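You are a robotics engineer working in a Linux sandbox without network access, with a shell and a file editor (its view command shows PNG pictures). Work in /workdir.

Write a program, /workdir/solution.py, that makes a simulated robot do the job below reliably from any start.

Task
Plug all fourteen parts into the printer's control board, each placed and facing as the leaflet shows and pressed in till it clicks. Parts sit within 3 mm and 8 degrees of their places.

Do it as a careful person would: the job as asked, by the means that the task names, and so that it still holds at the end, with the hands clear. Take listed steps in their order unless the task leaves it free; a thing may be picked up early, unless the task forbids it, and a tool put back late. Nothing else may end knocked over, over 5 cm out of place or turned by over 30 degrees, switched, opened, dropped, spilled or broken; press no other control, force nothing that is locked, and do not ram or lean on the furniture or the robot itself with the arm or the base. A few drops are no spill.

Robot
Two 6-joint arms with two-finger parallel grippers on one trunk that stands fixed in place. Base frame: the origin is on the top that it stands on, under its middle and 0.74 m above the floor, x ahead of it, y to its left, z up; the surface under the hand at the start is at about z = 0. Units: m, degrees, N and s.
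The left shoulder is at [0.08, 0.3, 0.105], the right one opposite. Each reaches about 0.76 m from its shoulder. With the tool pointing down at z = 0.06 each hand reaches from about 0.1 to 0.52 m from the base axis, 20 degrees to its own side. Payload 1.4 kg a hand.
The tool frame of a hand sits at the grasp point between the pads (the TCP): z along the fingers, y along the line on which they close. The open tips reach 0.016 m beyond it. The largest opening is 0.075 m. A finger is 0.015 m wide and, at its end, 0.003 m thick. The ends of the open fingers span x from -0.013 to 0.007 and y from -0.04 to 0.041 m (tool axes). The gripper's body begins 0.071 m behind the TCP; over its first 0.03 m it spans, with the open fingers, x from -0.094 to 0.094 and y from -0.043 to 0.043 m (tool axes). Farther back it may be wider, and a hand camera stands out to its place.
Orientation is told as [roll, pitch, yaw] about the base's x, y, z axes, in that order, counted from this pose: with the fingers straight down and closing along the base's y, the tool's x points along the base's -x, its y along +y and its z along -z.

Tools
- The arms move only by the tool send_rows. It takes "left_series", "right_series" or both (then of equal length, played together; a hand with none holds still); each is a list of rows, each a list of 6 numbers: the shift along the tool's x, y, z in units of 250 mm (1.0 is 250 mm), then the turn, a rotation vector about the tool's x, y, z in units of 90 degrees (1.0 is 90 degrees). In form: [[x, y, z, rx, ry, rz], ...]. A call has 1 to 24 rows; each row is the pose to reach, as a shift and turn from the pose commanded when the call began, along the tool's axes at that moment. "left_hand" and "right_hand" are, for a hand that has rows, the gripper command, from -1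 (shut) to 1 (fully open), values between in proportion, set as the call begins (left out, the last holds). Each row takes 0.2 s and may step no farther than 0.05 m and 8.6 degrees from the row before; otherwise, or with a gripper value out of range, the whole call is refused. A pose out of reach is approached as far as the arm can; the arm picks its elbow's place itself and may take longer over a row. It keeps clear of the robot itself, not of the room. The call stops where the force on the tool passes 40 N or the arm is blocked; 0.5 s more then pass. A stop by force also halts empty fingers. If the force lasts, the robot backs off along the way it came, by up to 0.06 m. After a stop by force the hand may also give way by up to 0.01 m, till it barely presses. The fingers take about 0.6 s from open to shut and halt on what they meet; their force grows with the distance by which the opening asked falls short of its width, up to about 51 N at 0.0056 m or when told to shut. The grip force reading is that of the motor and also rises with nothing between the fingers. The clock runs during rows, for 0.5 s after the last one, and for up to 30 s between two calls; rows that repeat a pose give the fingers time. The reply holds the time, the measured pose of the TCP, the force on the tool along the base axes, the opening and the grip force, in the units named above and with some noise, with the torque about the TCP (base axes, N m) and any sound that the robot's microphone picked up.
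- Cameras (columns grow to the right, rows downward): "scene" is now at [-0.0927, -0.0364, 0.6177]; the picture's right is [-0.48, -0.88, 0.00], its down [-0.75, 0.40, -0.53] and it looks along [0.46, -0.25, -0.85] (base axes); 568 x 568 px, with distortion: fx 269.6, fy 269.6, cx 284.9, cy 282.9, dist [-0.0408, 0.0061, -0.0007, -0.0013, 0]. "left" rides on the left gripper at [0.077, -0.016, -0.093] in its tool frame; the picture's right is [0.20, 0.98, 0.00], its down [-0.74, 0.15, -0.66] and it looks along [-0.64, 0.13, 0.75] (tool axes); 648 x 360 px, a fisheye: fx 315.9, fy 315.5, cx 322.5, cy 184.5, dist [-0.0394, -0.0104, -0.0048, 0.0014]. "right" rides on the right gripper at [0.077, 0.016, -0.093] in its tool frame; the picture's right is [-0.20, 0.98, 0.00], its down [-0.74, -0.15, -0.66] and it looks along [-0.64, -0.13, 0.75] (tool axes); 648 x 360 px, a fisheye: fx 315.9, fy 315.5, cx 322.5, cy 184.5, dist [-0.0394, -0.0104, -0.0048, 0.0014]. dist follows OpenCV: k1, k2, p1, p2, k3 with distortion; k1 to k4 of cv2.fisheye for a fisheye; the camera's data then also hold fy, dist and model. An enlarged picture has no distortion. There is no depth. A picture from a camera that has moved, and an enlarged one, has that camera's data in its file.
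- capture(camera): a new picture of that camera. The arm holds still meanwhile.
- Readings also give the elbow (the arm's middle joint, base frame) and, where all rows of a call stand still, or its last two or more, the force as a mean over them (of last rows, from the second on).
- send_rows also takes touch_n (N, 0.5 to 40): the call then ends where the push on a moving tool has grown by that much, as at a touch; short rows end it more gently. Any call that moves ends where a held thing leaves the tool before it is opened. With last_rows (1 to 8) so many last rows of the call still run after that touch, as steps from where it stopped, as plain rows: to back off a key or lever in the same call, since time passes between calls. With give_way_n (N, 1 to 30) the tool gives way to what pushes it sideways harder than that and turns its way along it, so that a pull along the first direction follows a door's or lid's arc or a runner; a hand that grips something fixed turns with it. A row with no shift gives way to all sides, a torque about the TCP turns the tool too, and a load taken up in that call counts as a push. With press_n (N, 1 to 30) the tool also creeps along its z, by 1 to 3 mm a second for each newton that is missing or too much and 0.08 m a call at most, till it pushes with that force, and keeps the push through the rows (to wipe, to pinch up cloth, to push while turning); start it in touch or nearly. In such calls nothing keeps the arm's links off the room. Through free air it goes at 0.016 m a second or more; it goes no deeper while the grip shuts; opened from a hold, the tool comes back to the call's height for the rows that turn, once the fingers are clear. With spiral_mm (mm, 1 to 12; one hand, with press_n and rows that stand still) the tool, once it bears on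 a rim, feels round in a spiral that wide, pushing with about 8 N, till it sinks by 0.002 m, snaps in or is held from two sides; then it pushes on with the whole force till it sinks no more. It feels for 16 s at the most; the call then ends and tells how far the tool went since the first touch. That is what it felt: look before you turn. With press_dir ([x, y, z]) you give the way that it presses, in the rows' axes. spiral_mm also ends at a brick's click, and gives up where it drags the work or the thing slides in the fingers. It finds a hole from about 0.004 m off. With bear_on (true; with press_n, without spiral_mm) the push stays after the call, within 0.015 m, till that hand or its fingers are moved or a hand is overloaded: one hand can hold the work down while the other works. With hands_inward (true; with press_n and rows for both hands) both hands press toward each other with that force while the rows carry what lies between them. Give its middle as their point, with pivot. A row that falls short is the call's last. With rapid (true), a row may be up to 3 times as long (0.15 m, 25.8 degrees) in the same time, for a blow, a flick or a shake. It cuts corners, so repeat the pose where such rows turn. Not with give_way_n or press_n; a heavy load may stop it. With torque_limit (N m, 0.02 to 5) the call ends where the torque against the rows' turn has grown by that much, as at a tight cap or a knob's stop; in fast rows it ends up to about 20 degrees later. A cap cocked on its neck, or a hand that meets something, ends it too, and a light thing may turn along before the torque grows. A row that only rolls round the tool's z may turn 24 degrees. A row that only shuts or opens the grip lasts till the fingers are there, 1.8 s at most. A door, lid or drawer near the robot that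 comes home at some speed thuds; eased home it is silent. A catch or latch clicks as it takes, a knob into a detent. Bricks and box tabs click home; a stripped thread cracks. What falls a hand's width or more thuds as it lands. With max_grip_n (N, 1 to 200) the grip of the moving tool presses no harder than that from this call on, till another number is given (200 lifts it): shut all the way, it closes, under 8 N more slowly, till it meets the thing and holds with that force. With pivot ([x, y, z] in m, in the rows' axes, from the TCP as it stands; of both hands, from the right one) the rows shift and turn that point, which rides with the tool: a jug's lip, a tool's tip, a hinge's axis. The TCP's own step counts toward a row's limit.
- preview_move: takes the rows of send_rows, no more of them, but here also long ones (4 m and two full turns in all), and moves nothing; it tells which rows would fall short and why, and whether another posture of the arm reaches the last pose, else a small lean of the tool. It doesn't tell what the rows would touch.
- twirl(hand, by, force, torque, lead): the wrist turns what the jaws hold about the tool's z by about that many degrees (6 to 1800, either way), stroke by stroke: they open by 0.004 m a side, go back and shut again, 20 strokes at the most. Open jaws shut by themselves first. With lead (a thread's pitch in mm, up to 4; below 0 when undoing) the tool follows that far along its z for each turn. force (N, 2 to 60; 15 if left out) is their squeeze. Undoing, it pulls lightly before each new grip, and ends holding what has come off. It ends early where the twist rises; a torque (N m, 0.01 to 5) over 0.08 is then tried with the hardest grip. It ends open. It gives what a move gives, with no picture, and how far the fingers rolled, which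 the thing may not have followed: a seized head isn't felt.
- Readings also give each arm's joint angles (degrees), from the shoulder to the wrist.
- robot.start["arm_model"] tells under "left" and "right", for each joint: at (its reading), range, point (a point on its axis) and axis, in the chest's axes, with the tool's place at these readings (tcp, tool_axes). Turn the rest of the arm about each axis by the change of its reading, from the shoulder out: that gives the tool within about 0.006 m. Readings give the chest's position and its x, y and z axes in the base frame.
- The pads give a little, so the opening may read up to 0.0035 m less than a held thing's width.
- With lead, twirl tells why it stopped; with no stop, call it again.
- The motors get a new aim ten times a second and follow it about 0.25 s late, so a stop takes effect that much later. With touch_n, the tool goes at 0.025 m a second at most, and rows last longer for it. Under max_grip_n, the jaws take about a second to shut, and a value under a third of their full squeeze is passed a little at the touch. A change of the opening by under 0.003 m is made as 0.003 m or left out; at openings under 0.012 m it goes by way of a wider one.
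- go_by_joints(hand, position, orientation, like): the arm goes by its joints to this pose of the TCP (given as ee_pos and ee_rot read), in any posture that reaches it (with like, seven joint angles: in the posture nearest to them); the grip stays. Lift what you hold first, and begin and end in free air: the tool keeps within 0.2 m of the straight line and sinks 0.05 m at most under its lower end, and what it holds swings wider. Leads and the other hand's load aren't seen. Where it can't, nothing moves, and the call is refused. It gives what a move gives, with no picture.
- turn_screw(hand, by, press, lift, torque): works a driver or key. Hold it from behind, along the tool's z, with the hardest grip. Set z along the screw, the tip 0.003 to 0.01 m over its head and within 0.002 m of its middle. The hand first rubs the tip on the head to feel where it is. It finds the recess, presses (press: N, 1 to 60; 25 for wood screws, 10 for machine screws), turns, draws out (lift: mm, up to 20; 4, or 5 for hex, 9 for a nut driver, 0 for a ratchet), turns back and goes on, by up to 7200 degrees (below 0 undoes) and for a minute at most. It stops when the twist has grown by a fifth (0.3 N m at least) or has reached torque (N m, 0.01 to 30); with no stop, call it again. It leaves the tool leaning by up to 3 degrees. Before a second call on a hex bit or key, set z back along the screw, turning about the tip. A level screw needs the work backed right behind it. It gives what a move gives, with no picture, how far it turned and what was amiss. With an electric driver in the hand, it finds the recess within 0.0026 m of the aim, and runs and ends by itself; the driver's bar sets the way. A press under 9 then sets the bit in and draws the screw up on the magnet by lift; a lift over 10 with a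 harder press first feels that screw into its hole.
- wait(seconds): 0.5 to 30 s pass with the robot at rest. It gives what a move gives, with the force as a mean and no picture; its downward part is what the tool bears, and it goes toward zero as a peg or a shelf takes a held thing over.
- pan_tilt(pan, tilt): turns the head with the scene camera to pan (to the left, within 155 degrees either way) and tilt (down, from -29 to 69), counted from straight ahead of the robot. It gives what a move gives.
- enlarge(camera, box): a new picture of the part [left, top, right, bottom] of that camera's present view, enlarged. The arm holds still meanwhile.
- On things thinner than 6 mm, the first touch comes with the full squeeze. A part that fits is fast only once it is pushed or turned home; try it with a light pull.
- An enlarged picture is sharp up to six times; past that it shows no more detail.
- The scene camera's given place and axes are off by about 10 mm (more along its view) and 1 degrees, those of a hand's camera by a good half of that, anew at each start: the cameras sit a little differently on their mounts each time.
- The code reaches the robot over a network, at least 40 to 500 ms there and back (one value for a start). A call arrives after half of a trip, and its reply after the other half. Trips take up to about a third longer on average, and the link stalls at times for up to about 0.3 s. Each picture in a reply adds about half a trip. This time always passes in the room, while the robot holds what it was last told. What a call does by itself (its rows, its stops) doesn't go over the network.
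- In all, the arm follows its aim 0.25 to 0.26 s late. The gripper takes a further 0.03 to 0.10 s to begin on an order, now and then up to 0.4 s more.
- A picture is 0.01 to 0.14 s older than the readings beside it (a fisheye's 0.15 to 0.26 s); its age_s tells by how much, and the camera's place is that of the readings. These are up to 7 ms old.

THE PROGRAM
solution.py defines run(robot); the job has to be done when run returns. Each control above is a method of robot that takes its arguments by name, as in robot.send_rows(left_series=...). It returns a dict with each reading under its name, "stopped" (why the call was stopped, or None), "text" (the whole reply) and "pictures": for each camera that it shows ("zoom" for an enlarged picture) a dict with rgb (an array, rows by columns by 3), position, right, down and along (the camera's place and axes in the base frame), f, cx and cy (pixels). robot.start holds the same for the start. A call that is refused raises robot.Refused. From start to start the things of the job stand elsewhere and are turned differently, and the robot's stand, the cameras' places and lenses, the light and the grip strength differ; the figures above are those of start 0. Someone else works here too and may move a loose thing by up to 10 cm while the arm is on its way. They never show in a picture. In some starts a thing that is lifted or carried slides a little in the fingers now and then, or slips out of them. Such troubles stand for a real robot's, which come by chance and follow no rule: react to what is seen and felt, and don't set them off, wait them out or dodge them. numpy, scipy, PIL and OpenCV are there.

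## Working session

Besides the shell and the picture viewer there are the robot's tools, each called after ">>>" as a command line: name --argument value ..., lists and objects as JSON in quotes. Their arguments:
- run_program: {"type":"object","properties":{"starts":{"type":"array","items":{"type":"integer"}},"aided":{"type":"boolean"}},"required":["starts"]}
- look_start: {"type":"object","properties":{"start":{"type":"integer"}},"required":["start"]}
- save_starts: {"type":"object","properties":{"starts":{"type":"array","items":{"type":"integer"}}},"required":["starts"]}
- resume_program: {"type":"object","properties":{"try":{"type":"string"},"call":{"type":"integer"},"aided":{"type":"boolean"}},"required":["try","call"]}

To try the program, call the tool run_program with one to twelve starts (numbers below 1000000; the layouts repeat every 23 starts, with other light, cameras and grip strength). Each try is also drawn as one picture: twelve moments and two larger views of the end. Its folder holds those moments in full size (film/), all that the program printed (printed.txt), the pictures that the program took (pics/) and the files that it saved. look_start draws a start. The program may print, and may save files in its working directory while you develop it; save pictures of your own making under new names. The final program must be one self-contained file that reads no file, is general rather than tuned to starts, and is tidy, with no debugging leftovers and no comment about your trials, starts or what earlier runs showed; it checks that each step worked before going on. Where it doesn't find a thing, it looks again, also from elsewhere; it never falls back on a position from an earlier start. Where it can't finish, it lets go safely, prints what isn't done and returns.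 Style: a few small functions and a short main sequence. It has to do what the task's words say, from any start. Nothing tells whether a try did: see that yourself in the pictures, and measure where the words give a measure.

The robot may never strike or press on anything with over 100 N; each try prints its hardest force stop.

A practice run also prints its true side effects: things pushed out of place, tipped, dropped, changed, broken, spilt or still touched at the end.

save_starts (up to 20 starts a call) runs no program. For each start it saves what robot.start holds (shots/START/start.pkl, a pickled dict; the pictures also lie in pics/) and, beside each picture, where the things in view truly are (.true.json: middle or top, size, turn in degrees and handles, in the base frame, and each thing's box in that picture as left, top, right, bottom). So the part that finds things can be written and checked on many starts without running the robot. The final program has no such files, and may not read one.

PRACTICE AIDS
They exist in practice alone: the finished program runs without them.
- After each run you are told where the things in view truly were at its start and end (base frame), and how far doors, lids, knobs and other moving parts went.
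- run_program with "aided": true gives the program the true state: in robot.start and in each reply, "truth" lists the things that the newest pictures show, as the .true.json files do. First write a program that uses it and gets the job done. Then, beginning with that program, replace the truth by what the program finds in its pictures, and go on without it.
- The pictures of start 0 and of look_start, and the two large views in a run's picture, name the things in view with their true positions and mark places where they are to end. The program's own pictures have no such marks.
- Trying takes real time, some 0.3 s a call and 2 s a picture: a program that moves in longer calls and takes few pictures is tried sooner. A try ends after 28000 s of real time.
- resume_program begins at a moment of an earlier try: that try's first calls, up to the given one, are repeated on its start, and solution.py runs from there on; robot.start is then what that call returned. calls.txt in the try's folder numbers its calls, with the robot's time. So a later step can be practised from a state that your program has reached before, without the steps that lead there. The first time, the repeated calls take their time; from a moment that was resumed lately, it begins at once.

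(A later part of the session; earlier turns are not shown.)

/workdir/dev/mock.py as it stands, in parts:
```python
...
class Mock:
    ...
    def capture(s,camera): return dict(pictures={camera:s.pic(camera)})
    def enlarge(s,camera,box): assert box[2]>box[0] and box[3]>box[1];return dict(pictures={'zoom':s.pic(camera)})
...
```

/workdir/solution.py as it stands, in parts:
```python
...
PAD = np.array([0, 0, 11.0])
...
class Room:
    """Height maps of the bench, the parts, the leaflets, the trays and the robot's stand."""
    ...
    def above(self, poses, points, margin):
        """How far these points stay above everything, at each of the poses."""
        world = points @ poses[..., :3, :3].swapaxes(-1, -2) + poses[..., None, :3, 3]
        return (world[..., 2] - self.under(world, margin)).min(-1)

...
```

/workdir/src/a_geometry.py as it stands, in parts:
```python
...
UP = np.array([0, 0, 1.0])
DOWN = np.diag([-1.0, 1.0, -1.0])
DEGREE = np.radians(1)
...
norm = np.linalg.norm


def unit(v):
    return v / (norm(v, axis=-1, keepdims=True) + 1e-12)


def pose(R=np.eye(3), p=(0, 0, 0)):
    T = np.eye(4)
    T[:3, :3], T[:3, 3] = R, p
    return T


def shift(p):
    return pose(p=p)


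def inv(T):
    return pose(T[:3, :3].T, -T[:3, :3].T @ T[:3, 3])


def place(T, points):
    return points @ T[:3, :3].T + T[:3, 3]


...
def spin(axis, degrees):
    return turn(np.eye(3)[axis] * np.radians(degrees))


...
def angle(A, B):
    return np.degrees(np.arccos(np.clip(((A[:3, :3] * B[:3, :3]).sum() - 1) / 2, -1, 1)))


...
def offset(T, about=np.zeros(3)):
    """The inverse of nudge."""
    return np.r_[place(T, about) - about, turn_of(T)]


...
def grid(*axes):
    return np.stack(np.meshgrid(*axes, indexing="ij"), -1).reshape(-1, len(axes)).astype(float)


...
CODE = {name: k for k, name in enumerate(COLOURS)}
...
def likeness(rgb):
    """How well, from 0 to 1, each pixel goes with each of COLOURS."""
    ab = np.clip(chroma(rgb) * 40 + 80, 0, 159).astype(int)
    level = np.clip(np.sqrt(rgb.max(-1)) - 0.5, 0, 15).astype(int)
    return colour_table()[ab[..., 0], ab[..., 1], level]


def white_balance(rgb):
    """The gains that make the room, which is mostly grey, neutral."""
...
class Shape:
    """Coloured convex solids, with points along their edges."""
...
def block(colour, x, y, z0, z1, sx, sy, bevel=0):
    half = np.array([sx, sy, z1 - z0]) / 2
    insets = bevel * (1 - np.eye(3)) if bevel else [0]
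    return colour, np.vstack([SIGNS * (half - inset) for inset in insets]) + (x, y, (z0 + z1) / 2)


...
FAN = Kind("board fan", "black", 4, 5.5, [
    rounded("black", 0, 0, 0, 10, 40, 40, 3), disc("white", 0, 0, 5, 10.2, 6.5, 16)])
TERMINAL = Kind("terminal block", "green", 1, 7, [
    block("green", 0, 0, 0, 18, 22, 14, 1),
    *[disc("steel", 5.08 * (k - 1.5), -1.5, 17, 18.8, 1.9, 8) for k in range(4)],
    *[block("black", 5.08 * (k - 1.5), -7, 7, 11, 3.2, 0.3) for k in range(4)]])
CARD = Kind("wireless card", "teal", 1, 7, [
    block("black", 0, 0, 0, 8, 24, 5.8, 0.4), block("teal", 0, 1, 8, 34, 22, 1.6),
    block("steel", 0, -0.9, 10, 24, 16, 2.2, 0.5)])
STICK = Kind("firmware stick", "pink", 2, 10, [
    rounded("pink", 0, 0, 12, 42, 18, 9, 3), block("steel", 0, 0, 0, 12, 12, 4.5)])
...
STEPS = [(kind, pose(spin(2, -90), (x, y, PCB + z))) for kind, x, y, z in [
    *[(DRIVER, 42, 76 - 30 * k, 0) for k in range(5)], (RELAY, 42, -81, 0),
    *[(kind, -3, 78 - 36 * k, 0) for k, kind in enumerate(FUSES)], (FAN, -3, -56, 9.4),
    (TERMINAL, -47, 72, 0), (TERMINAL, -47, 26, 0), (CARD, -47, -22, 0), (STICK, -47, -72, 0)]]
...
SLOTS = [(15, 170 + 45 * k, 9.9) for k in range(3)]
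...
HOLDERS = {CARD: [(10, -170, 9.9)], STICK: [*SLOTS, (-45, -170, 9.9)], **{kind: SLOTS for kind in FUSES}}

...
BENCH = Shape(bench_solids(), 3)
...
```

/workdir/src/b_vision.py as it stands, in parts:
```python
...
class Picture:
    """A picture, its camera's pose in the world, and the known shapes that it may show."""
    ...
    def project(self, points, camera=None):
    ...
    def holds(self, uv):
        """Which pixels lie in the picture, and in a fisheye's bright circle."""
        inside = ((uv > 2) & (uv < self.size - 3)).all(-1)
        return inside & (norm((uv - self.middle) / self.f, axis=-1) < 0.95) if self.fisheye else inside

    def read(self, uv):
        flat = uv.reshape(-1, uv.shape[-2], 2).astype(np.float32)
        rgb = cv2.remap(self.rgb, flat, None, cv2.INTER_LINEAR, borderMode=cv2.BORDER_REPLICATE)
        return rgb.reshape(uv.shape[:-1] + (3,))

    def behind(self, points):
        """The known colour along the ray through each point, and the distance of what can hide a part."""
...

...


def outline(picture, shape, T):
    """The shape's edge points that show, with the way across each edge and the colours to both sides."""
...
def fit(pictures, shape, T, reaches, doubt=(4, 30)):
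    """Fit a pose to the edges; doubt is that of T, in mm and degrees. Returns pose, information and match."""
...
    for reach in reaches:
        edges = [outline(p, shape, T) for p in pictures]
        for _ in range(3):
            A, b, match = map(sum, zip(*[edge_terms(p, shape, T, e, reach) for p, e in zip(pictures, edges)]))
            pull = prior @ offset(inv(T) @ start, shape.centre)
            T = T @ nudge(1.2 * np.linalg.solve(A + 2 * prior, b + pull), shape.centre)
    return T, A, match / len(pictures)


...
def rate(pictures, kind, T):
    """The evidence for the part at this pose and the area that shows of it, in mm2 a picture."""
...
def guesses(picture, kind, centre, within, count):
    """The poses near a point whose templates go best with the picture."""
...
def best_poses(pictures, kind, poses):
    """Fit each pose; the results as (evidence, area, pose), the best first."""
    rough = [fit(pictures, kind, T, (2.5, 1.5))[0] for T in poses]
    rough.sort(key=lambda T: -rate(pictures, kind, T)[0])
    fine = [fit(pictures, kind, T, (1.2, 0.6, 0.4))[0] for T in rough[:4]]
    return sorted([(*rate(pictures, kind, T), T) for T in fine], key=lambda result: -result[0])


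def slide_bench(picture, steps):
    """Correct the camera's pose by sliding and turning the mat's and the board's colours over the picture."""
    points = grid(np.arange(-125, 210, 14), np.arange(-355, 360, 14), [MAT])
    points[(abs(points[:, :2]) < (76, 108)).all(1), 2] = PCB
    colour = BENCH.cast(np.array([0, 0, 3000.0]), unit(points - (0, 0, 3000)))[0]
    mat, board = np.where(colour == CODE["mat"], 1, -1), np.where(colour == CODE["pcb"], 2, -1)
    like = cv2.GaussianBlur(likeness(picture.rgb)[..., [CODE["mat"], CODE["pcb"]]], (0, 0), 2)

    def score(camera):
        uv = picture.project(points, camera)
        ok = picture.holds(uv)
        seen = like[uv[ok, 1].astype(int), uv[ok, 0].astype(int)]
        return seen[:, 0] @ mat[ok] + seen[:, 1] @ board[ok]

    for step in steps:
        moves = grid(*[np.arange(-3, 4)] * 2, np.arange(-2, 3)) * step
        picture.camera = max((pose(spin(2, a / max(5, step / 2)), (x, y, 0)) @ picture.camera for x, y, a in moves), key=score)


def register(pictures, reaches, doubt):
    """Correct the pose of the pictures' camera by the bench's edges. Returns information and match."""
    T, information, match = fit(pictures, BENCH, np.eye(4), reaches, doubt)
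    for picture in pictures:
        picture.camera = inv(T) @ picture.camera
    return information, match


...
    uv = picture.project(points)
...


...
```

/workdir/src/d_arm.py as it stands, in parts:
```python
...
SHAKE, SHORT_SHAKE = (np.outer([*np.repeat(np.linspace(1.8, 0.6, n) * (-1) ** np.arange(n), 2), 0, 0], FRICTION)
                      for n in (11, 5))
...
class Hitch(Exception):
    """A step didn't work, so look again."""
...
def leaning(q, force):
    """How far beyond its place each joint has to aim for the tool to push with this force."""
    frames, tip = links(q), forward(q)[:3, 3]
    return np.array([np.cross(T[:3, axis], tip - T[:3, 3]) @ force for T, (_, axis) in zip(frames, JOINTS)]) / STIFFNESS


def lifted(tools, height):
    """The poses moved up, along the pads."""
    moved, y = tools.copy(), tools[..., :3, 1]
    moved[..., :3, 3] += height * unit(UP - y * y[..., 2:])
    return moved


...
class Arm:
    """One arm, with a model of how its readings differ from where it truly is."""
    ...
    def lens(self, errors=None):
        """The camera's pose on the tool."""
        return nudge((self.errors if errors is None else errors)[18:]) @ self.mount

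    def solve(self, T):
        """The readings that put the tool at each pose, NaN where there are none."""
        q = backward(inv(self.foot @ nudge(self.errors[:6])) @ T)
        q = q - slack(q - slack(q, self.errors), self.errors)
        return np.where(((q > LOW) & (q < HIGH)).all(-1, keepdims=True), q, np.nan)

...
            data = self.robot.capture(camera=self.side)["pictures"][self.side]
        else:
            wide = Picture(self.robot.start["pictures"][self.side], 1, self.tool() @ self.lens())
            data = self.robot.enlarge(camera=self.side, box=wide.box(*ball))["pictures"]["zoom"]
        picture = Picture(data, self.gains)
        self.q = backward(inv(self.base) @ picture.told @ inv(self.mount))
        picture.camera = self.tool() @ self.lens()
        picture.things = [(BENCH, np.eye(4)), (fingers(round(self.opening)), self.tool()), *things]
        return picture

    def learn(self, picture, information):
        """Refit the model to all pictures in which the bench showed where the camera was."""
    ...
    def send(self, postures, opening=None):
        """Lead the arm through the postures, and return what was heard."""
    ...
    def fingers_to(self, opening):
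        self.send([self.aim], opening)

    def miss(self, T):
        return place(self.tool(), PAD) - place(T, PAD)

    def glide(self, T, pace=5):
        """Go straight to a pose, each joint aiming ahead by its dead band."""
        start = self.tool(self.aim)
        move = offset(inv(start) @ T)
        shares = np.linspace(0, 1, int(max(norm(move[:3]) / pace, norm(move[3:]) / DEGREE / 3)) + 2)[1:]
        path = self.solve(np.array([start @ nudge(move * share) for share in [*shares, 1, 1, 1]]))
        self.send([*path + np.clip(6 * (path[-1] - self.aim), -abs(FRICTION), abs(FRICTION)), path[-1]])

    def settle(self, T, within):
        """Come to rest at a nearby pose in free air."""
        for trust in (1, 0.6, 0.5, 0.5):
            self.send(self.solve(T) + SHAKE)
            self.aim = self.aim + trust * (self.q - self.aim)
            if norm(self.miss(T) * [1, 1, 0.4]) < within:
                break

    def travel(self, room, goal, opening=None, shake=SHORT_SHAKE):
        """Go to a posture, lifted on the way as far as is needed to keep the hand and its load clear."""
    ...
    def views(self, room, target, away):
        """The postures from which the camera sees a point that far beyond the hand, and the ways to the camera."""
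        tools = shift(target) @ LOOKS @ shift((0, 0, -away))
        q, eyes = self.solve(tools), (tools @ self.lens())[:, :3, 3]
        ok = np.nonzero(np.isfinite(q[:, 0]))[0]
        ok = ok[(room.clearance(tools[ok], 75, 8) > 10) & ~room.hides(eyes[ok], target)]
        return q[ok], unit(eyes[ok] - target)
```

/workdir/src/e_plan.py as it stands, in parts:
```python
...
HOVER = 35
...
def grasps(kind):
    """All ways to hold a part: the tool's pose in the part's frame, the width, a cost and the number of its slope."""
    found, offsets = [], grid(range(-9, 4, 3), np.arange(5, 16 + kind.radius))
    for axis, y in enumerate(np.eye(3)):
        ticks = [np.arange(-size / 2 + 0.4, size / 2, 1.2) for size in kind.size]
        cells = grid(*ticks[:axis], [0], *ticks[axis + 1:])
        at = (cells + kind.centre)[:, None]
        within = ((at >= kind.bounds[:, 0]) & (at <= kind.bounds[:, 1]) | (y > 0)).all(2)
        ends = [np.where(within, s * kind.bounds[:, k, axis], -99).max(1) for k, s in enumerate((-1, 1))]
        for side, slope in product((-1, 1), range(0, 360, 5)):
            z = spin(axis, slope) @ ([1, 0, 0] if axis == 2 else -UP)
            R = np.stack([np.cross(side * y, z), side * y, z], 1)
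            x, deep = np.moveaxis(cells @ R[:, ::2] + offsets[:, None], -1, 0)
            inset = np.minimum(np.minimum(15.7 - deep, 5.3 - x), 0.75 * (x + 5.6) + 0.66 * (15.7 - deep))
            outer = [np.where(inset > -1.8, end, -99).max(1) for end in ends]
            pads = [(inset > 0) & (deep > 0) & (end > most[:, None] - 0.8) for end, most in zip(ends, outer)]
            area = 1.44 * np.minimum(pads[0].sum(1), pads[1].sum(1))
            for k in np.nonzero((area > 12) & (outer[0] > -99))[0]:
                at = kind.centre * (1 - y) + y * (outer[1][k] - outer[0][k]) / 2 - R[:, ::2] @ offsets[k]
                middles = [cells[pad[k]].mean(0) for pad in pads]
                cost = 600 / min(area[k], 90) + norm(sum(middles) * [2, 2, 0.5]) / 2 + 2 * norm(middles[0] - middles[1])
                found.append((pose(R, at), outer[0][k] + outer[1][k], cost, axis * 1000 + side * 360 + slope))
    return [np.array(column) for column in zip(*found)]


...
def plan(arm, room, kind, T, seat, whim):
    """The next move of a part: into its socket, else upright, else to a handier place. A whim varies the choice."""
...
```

```bash
cd /workdir; python3 - <<'E'
s=open('/workdir/src/b_vision.py').read()
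s=s.replace('''    def box(self, points):
        uv = self.project(points)
        return [round(v) for v in (*np.clip(uv.min(0), 0, self.size - 40), *np.clip(uv.max(0), 40, self.size))]
''','''    def box(self, centre, radius):
        """The square of the picture that holds a ball."""
        half = np.clip(radius * self.f[0] / norm(centre - self.camera[:3, 3]), 50, self.size.min() / 2)
        middle = np.clip(self.project(centre), half, self.size - half)
        return [round(v) for v in (*middle - half, *middle + half)]
''')
s=s.replace('''    start, prior = T, np.diag(np.repeat([doubt[0], np.radians(doubt[1])], 3) ** -2.0)
''','''    start, prior = T, np.diag((np.repeat(doubt, 6 // len(doubt)) * UNITS) ** -2.0)
''')
s=s.replace("pose(spin(2, a / 5), (x, y, 0))","pose(spin(2, a / max(5, step / 2)), (x, y, 0))")
s+='''

def spot(picture, kind, points):
    """The parts of a kind that show near these points, 2 mm apart on a level: their (evidence, area, pose)."""
    uv = picture.project(points)
    marked = (likeness(picture.read(uv))[..., kind.mark] > 0.5) & picture.holds(uv)
    if marked.any():
        known = picture.behind(points[marked])[0]
        marked[marked] = known == CODE["mat"] if kind is FAN else known != kind.mark
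    width, found = int(kind.radius * 0.6) | 1, []
    amount = cv2.GaussianBlur(marked.astype(np.float32), (0, 0), width / 3)
    while amount.max() > (0.5 if kind is FAN else 0.15) and len(found) < 9:
        centre = points[np.unravel_index(amount.argmax(), amount.shape)]
        amount[norm(points - centre, axis=-1) < kind.radius * 1.2] = 0
        found.append(best_poses([picture], kind, guesses(picture, kind, centre, 9, 2))[0])
    return found


def crossing(pictures, points):
    """The point nearest to the rays from each picture's camera through its point."""
    rays = [unit(point - picture.camera[:3, 3]) for picture, point in zip(pictures, points)]
    across = [np.eye(3) * 1.005 - np.outer(ray, ray) for ray in rays]
    return np.linalg.solve(sum(across), sum(A @ point for A, point in zip(across, points)))
'''
open('/workdir/src/b_vision.py','w').write(s)

s=open('/workdir/src/a_geometry.py').read()
s=s.replace('''norm = np.linalg.norm
''','''DEGREE = np.radians(1)
UNITS = np.repeat([1, DEGREE], 3)
norm = np.linalg.norm
''')
s=s.replace('''HOLDERS = {''','''STOCK = [(kind, pose(spin(2, -90), at)) for kind, at in
         [(CARD, (10, -170, 9.9)), (STICK, (-45, -170, 9.9)), (FAN, (10, -255, 15))]]
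HOLDERS = {''')
open('/workdir/src/a_geometry.py','w').write(s)

s=open('/workdir/src/d_arm.py').read()
s=s.replace("DEGREE = np.radians(1)\n","")
s=s.replace('''    def picture(self, things, around=None):
        """A picture of the hand's camera, enlarged around some points if any are given."""
        if around is None:''','''    def picture(self, things, *ball):
        """A picture of the hand's camera, enlarged to a ball if its centre and radius are given."""
        if not ball:''').replace("wide.box(around)","wide.box(*ball)")
open('/workdir/src/d_arm.py','w').write(s)
s=open('/workdir/src/e_plan.py').read()
s=s.replace("cost = 600 / area[k]","cost = 600 / min(area[k], 90)")
open('/workdir/src/e_plan.py','w').write(s)
E
cat > src/f_look.py <<'E'


# ---------------------------------------------------------------- looking

class Job:
    """The arms, the nearer one first, and what is known of the parts."""

    def __init__(self, robot):
        self.robot, self.loose, self.seated = robot, list(STOCK), []
        self.gains = white_balance(robot.start["pictures"]["scene"]["rgb"])
        self.world = shift((-300, 0, 0))
        self.overview((100, 45, 15, 5))
        self.origin = inv(self.world)[:3, 3] * [1, 1, 0]
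        self.arms = sorted((Arm(robot, side, self.origin) for side in ("left", "right")),
                           key=lambda arm: norm(arm.foot[:3, 3]))
        self.random = np.random.default_rng(0)

    def room(self, *more):
        return Room(self.origin, [*self.seated, *self.loose, *more])

    def scene_picture(self, box=None):
        reply = self.robot.enlarge(camera="scene", box=box) if box else self.robot.capture(camera="scene")
        picture = Picture(reply["pictures"]["zoom" if box else "scene"], self.gains, None, [(BENCH, np.eye(4))])
        picture.camera = self.world @ picture.told
        picture.things += self.seated
        return picture

    def overview(self, slides):
        """A wide picture from the head, in which the bench is found anew."""
        picture = self.scene_picture()
        slide_bench(picture, slides)
        self.world = picture.camera @ inv(picture.told)
        return picture


def unknown_room(job):
    """A room in which parts may lie anywhere."""
    return job.room((Shape([block("grey", 10, 0, 0, 55, 400, 800)]), np.eye(4)))


def calibrate(job, arm):
    """Look at the bench from very different postures to learn the arm's errors."""
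    room, side = unknown_room(job), np.clip(arm.foot[1, 3] / 2, -200, 200) * (arm is not job.arms[0])
    options = np.vstack([arm.views(room, target, 65)[0] for target in grid((-20, 40), (side - 60, side, side + 60), [56])])
    options = options[((arm.tool(options) @ arm.lens())[:, 2, 2] < -0.7) & (options[:, 1] > -45 * DEGREE)]
    chosen = [options[norm(options - [options[:, 0].mean(), 0, 0, 1.4, 0, 0], axis=1).argmin()]]
    while len(chosen) < 11:
        chosen.append(options[norm((options[:, None] - chosen) * [1, 1, 1, 1, 2, 0.6], axis=2).min(1).argmax()])
    while chosen:
        nearest = abs(np.array(chosen) - arm.q).max(1).argmin() if arm.sightings else 0
        with suppress(Hitch):
            arm.travel(room, chosen.pop(nearest), 75)
            picture = arm.picture(job.seated)
            slide_bench(picture, (12, 4) if len(arm.sightings) < 4 else ())
            information, match = register([picture], (12, 8, 5, 3, 2, 1, 1), (15, 4))
            if match > 0.3:
                arm.learn(picture, information)
    if len(arm.sightings) < 4:
        raise Hitch("the hand's camera doesn't find the board")
    if arm is job.arms[0]:
        job.origin = (arm.base[:3, 3] - arm.foot[:3, 3] - arm.errors[:3]) * [1, 1, 0]


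def park(job, arm):
    """Take the arm out of the head's view and the other arm's way."""
    swing = np.sign(arm.base[1, 3]) * (115 if arm is job.arms[0] else 20)
    goal = np.radians([swing, 0, 8, 80, 0, 0])
    if abs(arm.q - goal).max() > 5 * DEGREE:
        arm.travel(job.room() if arm.sightings else unknown_room(job), goal, 75, SHAKE[-2:])


def gather(job, pictures, regions):
    """The parts that the pictures show, each let down along its line of sight till it rests on something."""
    wanted = Counter(kind for kind, _ in STEPS) - Counter(kind for kind, _ in job.seated)
    seen = [(*result, kind, picture) for picture, points in zip(pictures, regions)
            for kind in wanted for result in spot(picture, kind, points)]
    bare, parts = Room(job.origin, job.seated), []
    for odds, area, T, kind, picture in sorted(seen, key=lambda result: -result[0]):
        poses = np.array([shift(unit(T[:3, 3] - picture.camera[:3, 3]) * far) @ T for far in range(-40, 30)])
        T = poses[np.argmax([*bare.above(poses, kind.points, -1)[:-1] < 0, True])]
        apart = all(norm(place(T, kind.centre) - place(at, other.centre)) > 13 for other, at in parts)
        if wanted[kind] and apart and odds > max(80, area / 2):
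            wanted[kind] -= 1
            parts.append((kind, T))
    return parts


def region(centre, half):
    xs, ys = (np.arange(c - h, c + h, 2) for c, h in zip(centre, half))
    return grid(xs[xs < 214], ys, [15]).reshape(-1, len(ys), 3)


def survey(job):
    """Find all loose parts from the head."""
    for arm in job.arms:
        park(job, arm)
    wide = job.overview((5,))
    centres = grid([0], (-270, 0, 270), [0])
    tiles = [job.scene_picture(wide.box(centre, 270)) for centre in centres]
    register(tiles, (14, 9, 6, 4, 2.5, 1.5), (15, 1.5))
    job.loose = gather(job, tiles, [region(centre, (230, 155)) for centre in centres])
    job.loose += [(kind, T) for kind, T in STOCK if all(kind is not other for other, _ in job.loose + job.seated)]


def sweep(job, kind):
    """Search for a part with the hand's camera, which also sees behind things."""
    arm, room = job.arms[0], unknown_room(job)
    for target in grid((-130, 0, 130), range(-350, 351, 140), [56]):
        q, ways = arm.views(room, target, 65)
        if len(q):
            arm.travel(room, q[np.argmin(abs(q - arm.q).max(1) - 4 * ways[:, 2])], 75)
            found = gather(job, [arm.picture(job.seated)], [region(target, (130, 130))])
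            job.loose += [part for part in found if part[0] is kind]
            if any(other is kind for other, _ in job.loose):
                return


def look(job, arm, kind, guess):
    """The part's pose, from two close pictures."""
    room, centre, pictures = job.room(), place(guess, kind.centre), []
    q, ways = arm.views(room, centre, 60)
    if not len(q):
        raise Hitch("no view of the part")
    costs = 5 * abs(ways[:, 2] - 0.8) + 2 * np.maximum(-0.6 - q[:, 1], 0)
    for _ in range(2):
        k = np.argmin(costs + abs(q - arm.q) @ [1, 1, 1, 0.7, 0.7, 0.5])
        arm.travel(job.room((kind, guess)), q[k], 75)
        pictures.append(arm.picture(job.seated, centre, kind.radius + 16))
        costs = costs + 15 * np.maximum(ways @ ways[k] - 0.75, 0)
    first, second = (guesses(picture, kind, centre, 12, 4) for picture in pictures)
    centre = crossing(pictures, [place(poses[0], kind.centre) for poses in (first, second)])
    poses = [shift(centre - place(T, kind.centre)) @ T for T in (guess, *first, *second)]
    odds, area, T = best_poses(pictures, kind, poses)[0]
    if kind is TERMINAL:
        odds, area, T = best_poses(pictures, kind, [T, T @ pose(spin(2, 180))])[0]
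    if odds < max(80, area / 2):
        raise Hitch("the part isn't there")
    return T
E
cat > src/g_job.py <<'E'


# ---------------------------------------------------------------- handling

def take(arm, room, kind, move):
    """Grip the part and lift it."""
    arm.travel(room, arm.solve(lifted(move.tool, HOVER)), move.opening, SHAKE)
    arm.glide(move.tool)
    if norm(arm.miss(move.tool)) > 1.8:
        arm.glide(shift(-0.7 * arm.miss(move.tool) * [1, 1, 1]) @ move.tool)
    arm.fingers_to(0)
    if not -4.5 < arm.opening - move.width < 2.5:
        raise Hitch("the grip is wrong")
    arm.load = place(inv(move.hold), kind.points[::8])
    arm.glide(lifted(move.tool, HOVER), 8)


def let_go(arm, opening):
    arm.load = np.zeros((1, 3))
    arm.fingers_to(max(opening, 13))
    arm.glide(lifted(arm.tool(), HOVER), 8)


def put(arm, room, move):
    """Set the held part down."""
    tool = move.goal @ move.hold
    arm.travel(room, arm.solve(lifted(tool, HOVER)), None, SHAKE)
    arm.glide(tool)
    let_go(arm, move.width + 6)


def aim_at_socket(job, arm, kind, move):
    """From one picture of the held part over its socket, the pose of the tool that seats it."""
    picture = arm.picture(job.seated + job.loose, place(move.goal, UP * 25), 55)
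    expected = arm.tool() @ inv(move.hold)
    T = fit([picture], kind, expected, (3, 2, 1, 0.6, 0.4), (1, 1, 0.7, 2, 2, 2))[0]
    odds, area = rate([picture], kind, T)
    if odds < max(60, area / 2):
        raise Hitch("the part has shifted in the fingers")
    picture.things.append((kind, T))
    told = picture.camera
    information, match = register([picture], (3, 2, 1, 0.6), (1, 0.3))
    return told @ inv(picture.camera) @ move.goal @ inv(T) @ arm.tool()


def press(arm, force):
    """Push straight down from the present aim, with a shake against friction, and say whether it clicked."""
    rest = arm.aim
    heard = arm.send([*rest + leaning(rest, -force * UP) + SHORT_SHAKE[2:] * 0.8])
    arm.send([rest, rest])
    return "click" in heard


def plug(job, arm, kind, move):
    """Put the held part into its socket and press it home."""
    arm.travel(job.room(), arm.solve(lifted(move.goal @ move.hold, HOVER)))
    for _ in range(3):
        tool = aim_at_socket(job, arm, kind, move)
        arm.glide(lifted(tool, kind.depth + 4.5))
        arm.settle(lifted(tool, kind.depth + 4.5), 0.7)
        arm.glide(tool, 3)
        clicked = press(arm, 8)
        if arm.miss(tool)[2] < kind.depth - 2:
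            clicked = clicked or any(press(arm, force) for force in (16, 24, 31))
            let_go(arm, move.width + 6)
            return clicked
        arm.glide(lifted(tool, HOVER))
        arm.send(arm.aim + SHORT_SHAKE)
    raise Hitch("the part doesn't go in")
E
sed -i 's/^from collections import namedtuple/from collections import Counter, namedtuple\nfrom contextlib import suppress/' src/a_geometry.py
cat > dev/hooks.py <<'E'


# ================= dev hooks
import time, pickle, re
np.set_printoptions(precision=1, suppress=True, linewidth=200)
DEV = dict(calls=0, t=0, n=0, log=[], t0=time.time(), job=None)
def say(*a): print('[%d %ds]' % (DEV['calls'], DEV['t']), *a, flush=True)
def show6(T, about=np.zeros(3)): return offset(T, about) / UNITS
def draw(p, things, size=420, gamma=.75):
    scale = size / p.size[0]
    im = cv2.resize((255 * np.clip(p.rgb[..., ::-1] / 255, 0, 1) ** gamma).astype(np.uint8), None, fx=scale, fy=scale, interpolation=cv2.INTER_AREA)
    for shape, T in things:
        for u, v in (p.project(place(T, shape.points[outline(p, shape, T)[0]])) + .5) * scale - .5:
            cv2.circle(im, (int(u * 16), int(v * 16)), 10, (0, 0, 255) if shape is BENCH else (0, 255, 255), -1, cv2.LINE_AA, 4)
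    return im
def keep(tag, p, things, size=420):
    im = draw(p, things, size); cv2.putText(im, f'{p.call} {tag}', (4, 16), 0, .55, (255, 255, 255), 2); cv2.imwrite(f'v{p.call:04d}_{tag.split()[0]}.jpg', im)
KINDS = list(dict.fromkeys(k for k, _ in STEPS))
def pack(p): return dict(call=p.call, camera=p.camera0, things=[(KINDS.index(s) if s in KINDS else -1 if s is BENCH else -2, T) for s, T in p.things], opening=p.opening, gains=p.gains)
class Spy:
    def __init__(s, robot): s.robot = robot; s.start = robot.start; s.Refused = robot.Refused
    def __getattr__(s, name):
        def call(**kw):
            r = getattr(s.robot, name)(**kw); DEV['calls'] += 1; DEV['t'] = r.get('time', DEV['t']); DEV['reply'] = r
            odd = [l for l in r.get('text', '').split('\n') if l and not re.match(r'(left|right|chest|head|time)', l)]
            if name == 'send_rows' and odd: say('   text:', odd)
            return r
        return call
def wrap(owner, name):
    def deco(f):
        old = owner[name] if isinstance(owner, dict) else getattr(owner, name)
        new = lambda *a, **k: f(old, *a, **k)
        owner.__setitem__(name, new) if isinstance(owner, dict) else setattr(owner, name, new)
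    return deco
G_ = globals()
@wrap(Picture, '__init__')
def _(old, p, data, gains, *a):
    old(p, data, gains, *a); p.call = DEV['calls']; p.gains = gains; p.opening = 75
@wrap(Arm, 'picture')
def _(old, arm, *a):
    p = old(arm, *a); p.camera0 = p.camera; p.opening = arm.opening; DEV.setdefault('pics', []).append(p); DEV['pics'] = DEV['pics'][-2:]; return p
@wrap(Job, 'scene_picture')
def _(old, job, *a):
    p = old(job, *a); p.camera0 = p.camera; DEV['job'] = job; return p
@wrap(G_, 'calibrate')
def _(old, job, arm):
    old(job, arm); m = np.array([show6(arm.tool(q) @ arm.lens() @ s, BENCH.centre) for q, s, _ in arm.sightings])
    say('calibrated', arm.side, len(m), 'rms', np.sqrt((m ** 2).mean(0)).round(2).tolist(), 'origin', job.origin, 'mount', arm.errors[18:] / UNITS)
@wrap(G_, 'gather')
def _(old, job, pictures, regions):
    t = time.time(); parts = old(job, pictures, regions)
    say('gather %.0fs' % (time.time() - t), ' '.join(f'{k.name.split()[0][:4]}{place(T, k.centre)[:2].round().astype(int).tolist()}'.replace(' ', '') for k, T in parts))
    for p in pictures: keep('survey', p, parts, 568); p.camera0 = p.camera
    DEV['log'].append(dict(what='gather', pictures=[pack(p) for p in pictures], origin=job.origin, parts=[(KINDS.index(k), T) for k, T in parts]))
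    return parts
@wrap(G_, 'best_poses')
def _(old, pictures, kind, poses):
    DEV['best'] = old(pictures, kind, poses); return DEV['best']
@wrap(G_, 'look')
def _(old, job, arm, kind, guess):
    DEV['best'] = None
    try: return old(job, arm, kind, guess)
    finally:
        if DEV['best']:
            o, a, T = DEV['best'][0]; c = place(T, kind.centre)
            say('look', kind.name, 'odds', [round(b[0]) for b in DEV['best']], 'per %.1f' % (o / (a + 1)), 'at', c, 'moved', c - place(guess, kind.centre), 'up', T[2, :3].round(2).tolist(), 'turned %.0f' % min(angle(T, guess @ y) for y in kind.turns), 'above %.1f' % job.room().above(T, kind.points, -1))
            for p in DEV['pics']: keep('look ' + kind.name, p, [(kind, T)], 320)
            DEV['log'].append(dict(what='look', pictures=[pack(p) for p in DEV['pics']], kind=KINDS.index(kind), guess=guess, T=T))
def lean_of(X): return round(np.degrees(np.arccos(min(1, -X[2, 2]))))
@wrap(G_, 'plan')
def _(old, arm, room, kind, *a):
    t = time.time(); m = old(arm, room, kind, *a)
    if m: say('plan %.0fs' % (time.time() - t), arm.side, 'PLUG' if m.plugs else 'UP' if m.goal[2, 2] > .8 else 'LAY', 'xyz'[abs(m.hold[:3, 1]).argmax()], 'lean', lean_of(m.tool), lean_of(m.goal @ m.hold), 'pad', place(m.hold, PAD), 'width %.1f open %.1f' % (m.width, m.opening), 'to', m.goal[:3, 3], 'q', np.degrees(arm.solve(m.tool)).round())
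    else: say('plan: none')
    return m
@wrap(Arm, 'glide')
def _(old, arm, T, *a):
    old(arm, T, *a); DEV['miss'] = arm.miss(T); DEV['target'] = T
@wrap(Arm, 'fingers_to')
def _(old, arm, opening):
    m = DEV.get('miss'); before = arm.tool(); old(arm, opening)
    say('   fingers', round(opening), '->', round(arm.opening, 1), 'miss', m, 'shift', place(arm.tool(), PAD) - place(before, PAD), 'F', DEV['reply'][arm.side + '_ft_force'])
@wrap(Arm, 'settle')
def _(old, arm, T, within):
    c = DEV['calls']; old(arm, T, within); say('   settled in', DEV['calls'] - c, arm.miss(T))
@wrap(G_, 'fit')
def _(old, pictures, shape, *a):
    r = old(pictures, shape, *a); DEV['fit', shape is BENCH] = r; return r
@wrap(G_, 'aim_at_socket')
def _(old, job, arm, kind, move):
    tool = None
    try: tool = old(job, arm, kind, move); return tool
    finally:
        p = DEV['pics'][-1]; T = DEV['fit', False][0]; E = DEV['fit', True][0]; seen = p.camera; p.camera = p.camera0; o, a = rate([p], kind, T)
        say('   in hand', show6(inv(arm.tool()) @ T @ move.hold, PAD), 'odds %.0f per %.1f match %.2f' % (o, o / (a + 1), DEV['fit', False][2]), 'board', show6(E, move.goal[:3, 3]), '%.2f' % DEV['fit', True][2])
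        things = p.things; p.things = things[1:2]; keep('hand ' + kind.name, p, [(kind, T), (BENCH, E)], 640); p.things = things[:-1] if tool is not None else things
        DEV['log'].append(dict(what='hand', pictures=[pack(p)], kind=KINDS.index(kind), guess=arm.tool() @ inv(move.hold), T=T, goal=move.goal, tool=arm.tool(), E=E))
@wrap(G_, 'press')
def _(old, arm, force):
    before = arm.miss(DEV['target']); r = old(arm, force); say('   press', force, r, 'miss', before, '->', arm.miss(DEV['target']), 'open %.1f' % arm.opening); return r
def dump(): pickle.dump(DEV['log'], open('log.pkl', 'wb')); say('real %.0f s' % (time.time() - DEV['t0']))
E
cat > dev/x3.py <<'E'


def run(robot):
    job = Job(Spy(robot)); arm = job.arms[0]
    try:
        calibrate(job, arm); survey(job)
        for kind, seat in [STEPS[k] for k in (0, 5, 6, 9, 10, 12, 13)]:
            parts = [p for p in job.loose if p[0] is kind]
            if not parts: say('missing', kind.name); continue
            part = parts[0]; job.loose = [p for p in job.loose if p is not part]; T = part[1]
            try:
                for n in range(4):
                    T = look(job, arm, kind, T); room = job.room()
                    move = plan(arm, room, kind, T, seat, lambda s: 0)
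                    if move is None: break
                    take(arm, job.room((kind, T)), kind, move)
                    if move.plugs:
                        plug(job, arm, kind, move); look(job, arm, kind, move.goal); job.seated.append((kind, seat)); break
                    put(arm, room, move); T = move.goal
            except Hitch as e:
                say('HITCH', e); let_go(arm, arm.opening + 8)
        park(job, arm)
    finally: dump()
E
cat src/[a-y]_*.py dev/hooks.py dev/x3.py > solution.py; python3 dev/mock.py 0 2>&1 | tail -12 | cut -c1-220
```

```text
Traceback (most recent call last):
  File "/workdir/dev/mock.py", line 39, in <module>
    g=runpy.run_path(f);G=g['run'].__globals__;G['slide_bench0']=G['slide_bench']
  File "/workdir/solution.py", line 1023
    T = poses[np.argmax([*bare.above(poses, kind.points, -1)[:-1] < 0, True])]
                                                                  ^
SyntaxError: invalid syntax
```

```bash
cd /workdir && ls && wc -l src/* dev/*.py
```

```text
dev
pics
runs
shots
solution.py
src
start0
   302 src/a_geometry.py
   248 src/b_vision.py
    58 src/c_room.py
   209 src/d_arm.py
   126 src/e_plan.py
   138 src/f_look.py
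    69 src/g_job.py
     9 dev/a4.py
    18 dev/a5.py
    14 dev/a6.py
    97 dev/base.py
    15 dev/col1.py
    22 dev/col2.py
    24 dev/col3.py
    26 dev/e1.py
    42 dev/e2.py
    24 dev/e3.py
    13 dev/e4.py
    20 dev/e5.py
    21 dev/fing0.py
    23 dev/fing1.py
    33 dev/fitboard.py
    42 dev/fitparts.py
    72 dev/fitworld.py
   133 dev/geo.py
   101 dev/hooks.py
    14 dev/hooks0.py
    13 dev/k1.py
     5 dev/k2.py
    36 dev/kerr.py
    40 dev/kin.py
    13 dev/kin2.py
    26 dev/kmodel.py
    11 dev/lib.py
    42 dev/mock.py
    12 dev/mont.py
    40 dev/p1.py
    35 dev/parts0.py
     9 dev/pl.py
    15 dev/s1.py
    69 dev/sfm.py
    25 dev/sfm2.py
     6 dev/show.py
    16 dev/t1.py
    13 dev/t2.py
     9 dev/t3.py
     8 dev/v1.py
     8 dev/v2.py
     8 dev/v3.py
   126 dev/vis.py
    40 dev/world0.py
    77 dev/x1.py
    41 dev/x2.py
    23 dev/x3.py
  2679 total
```

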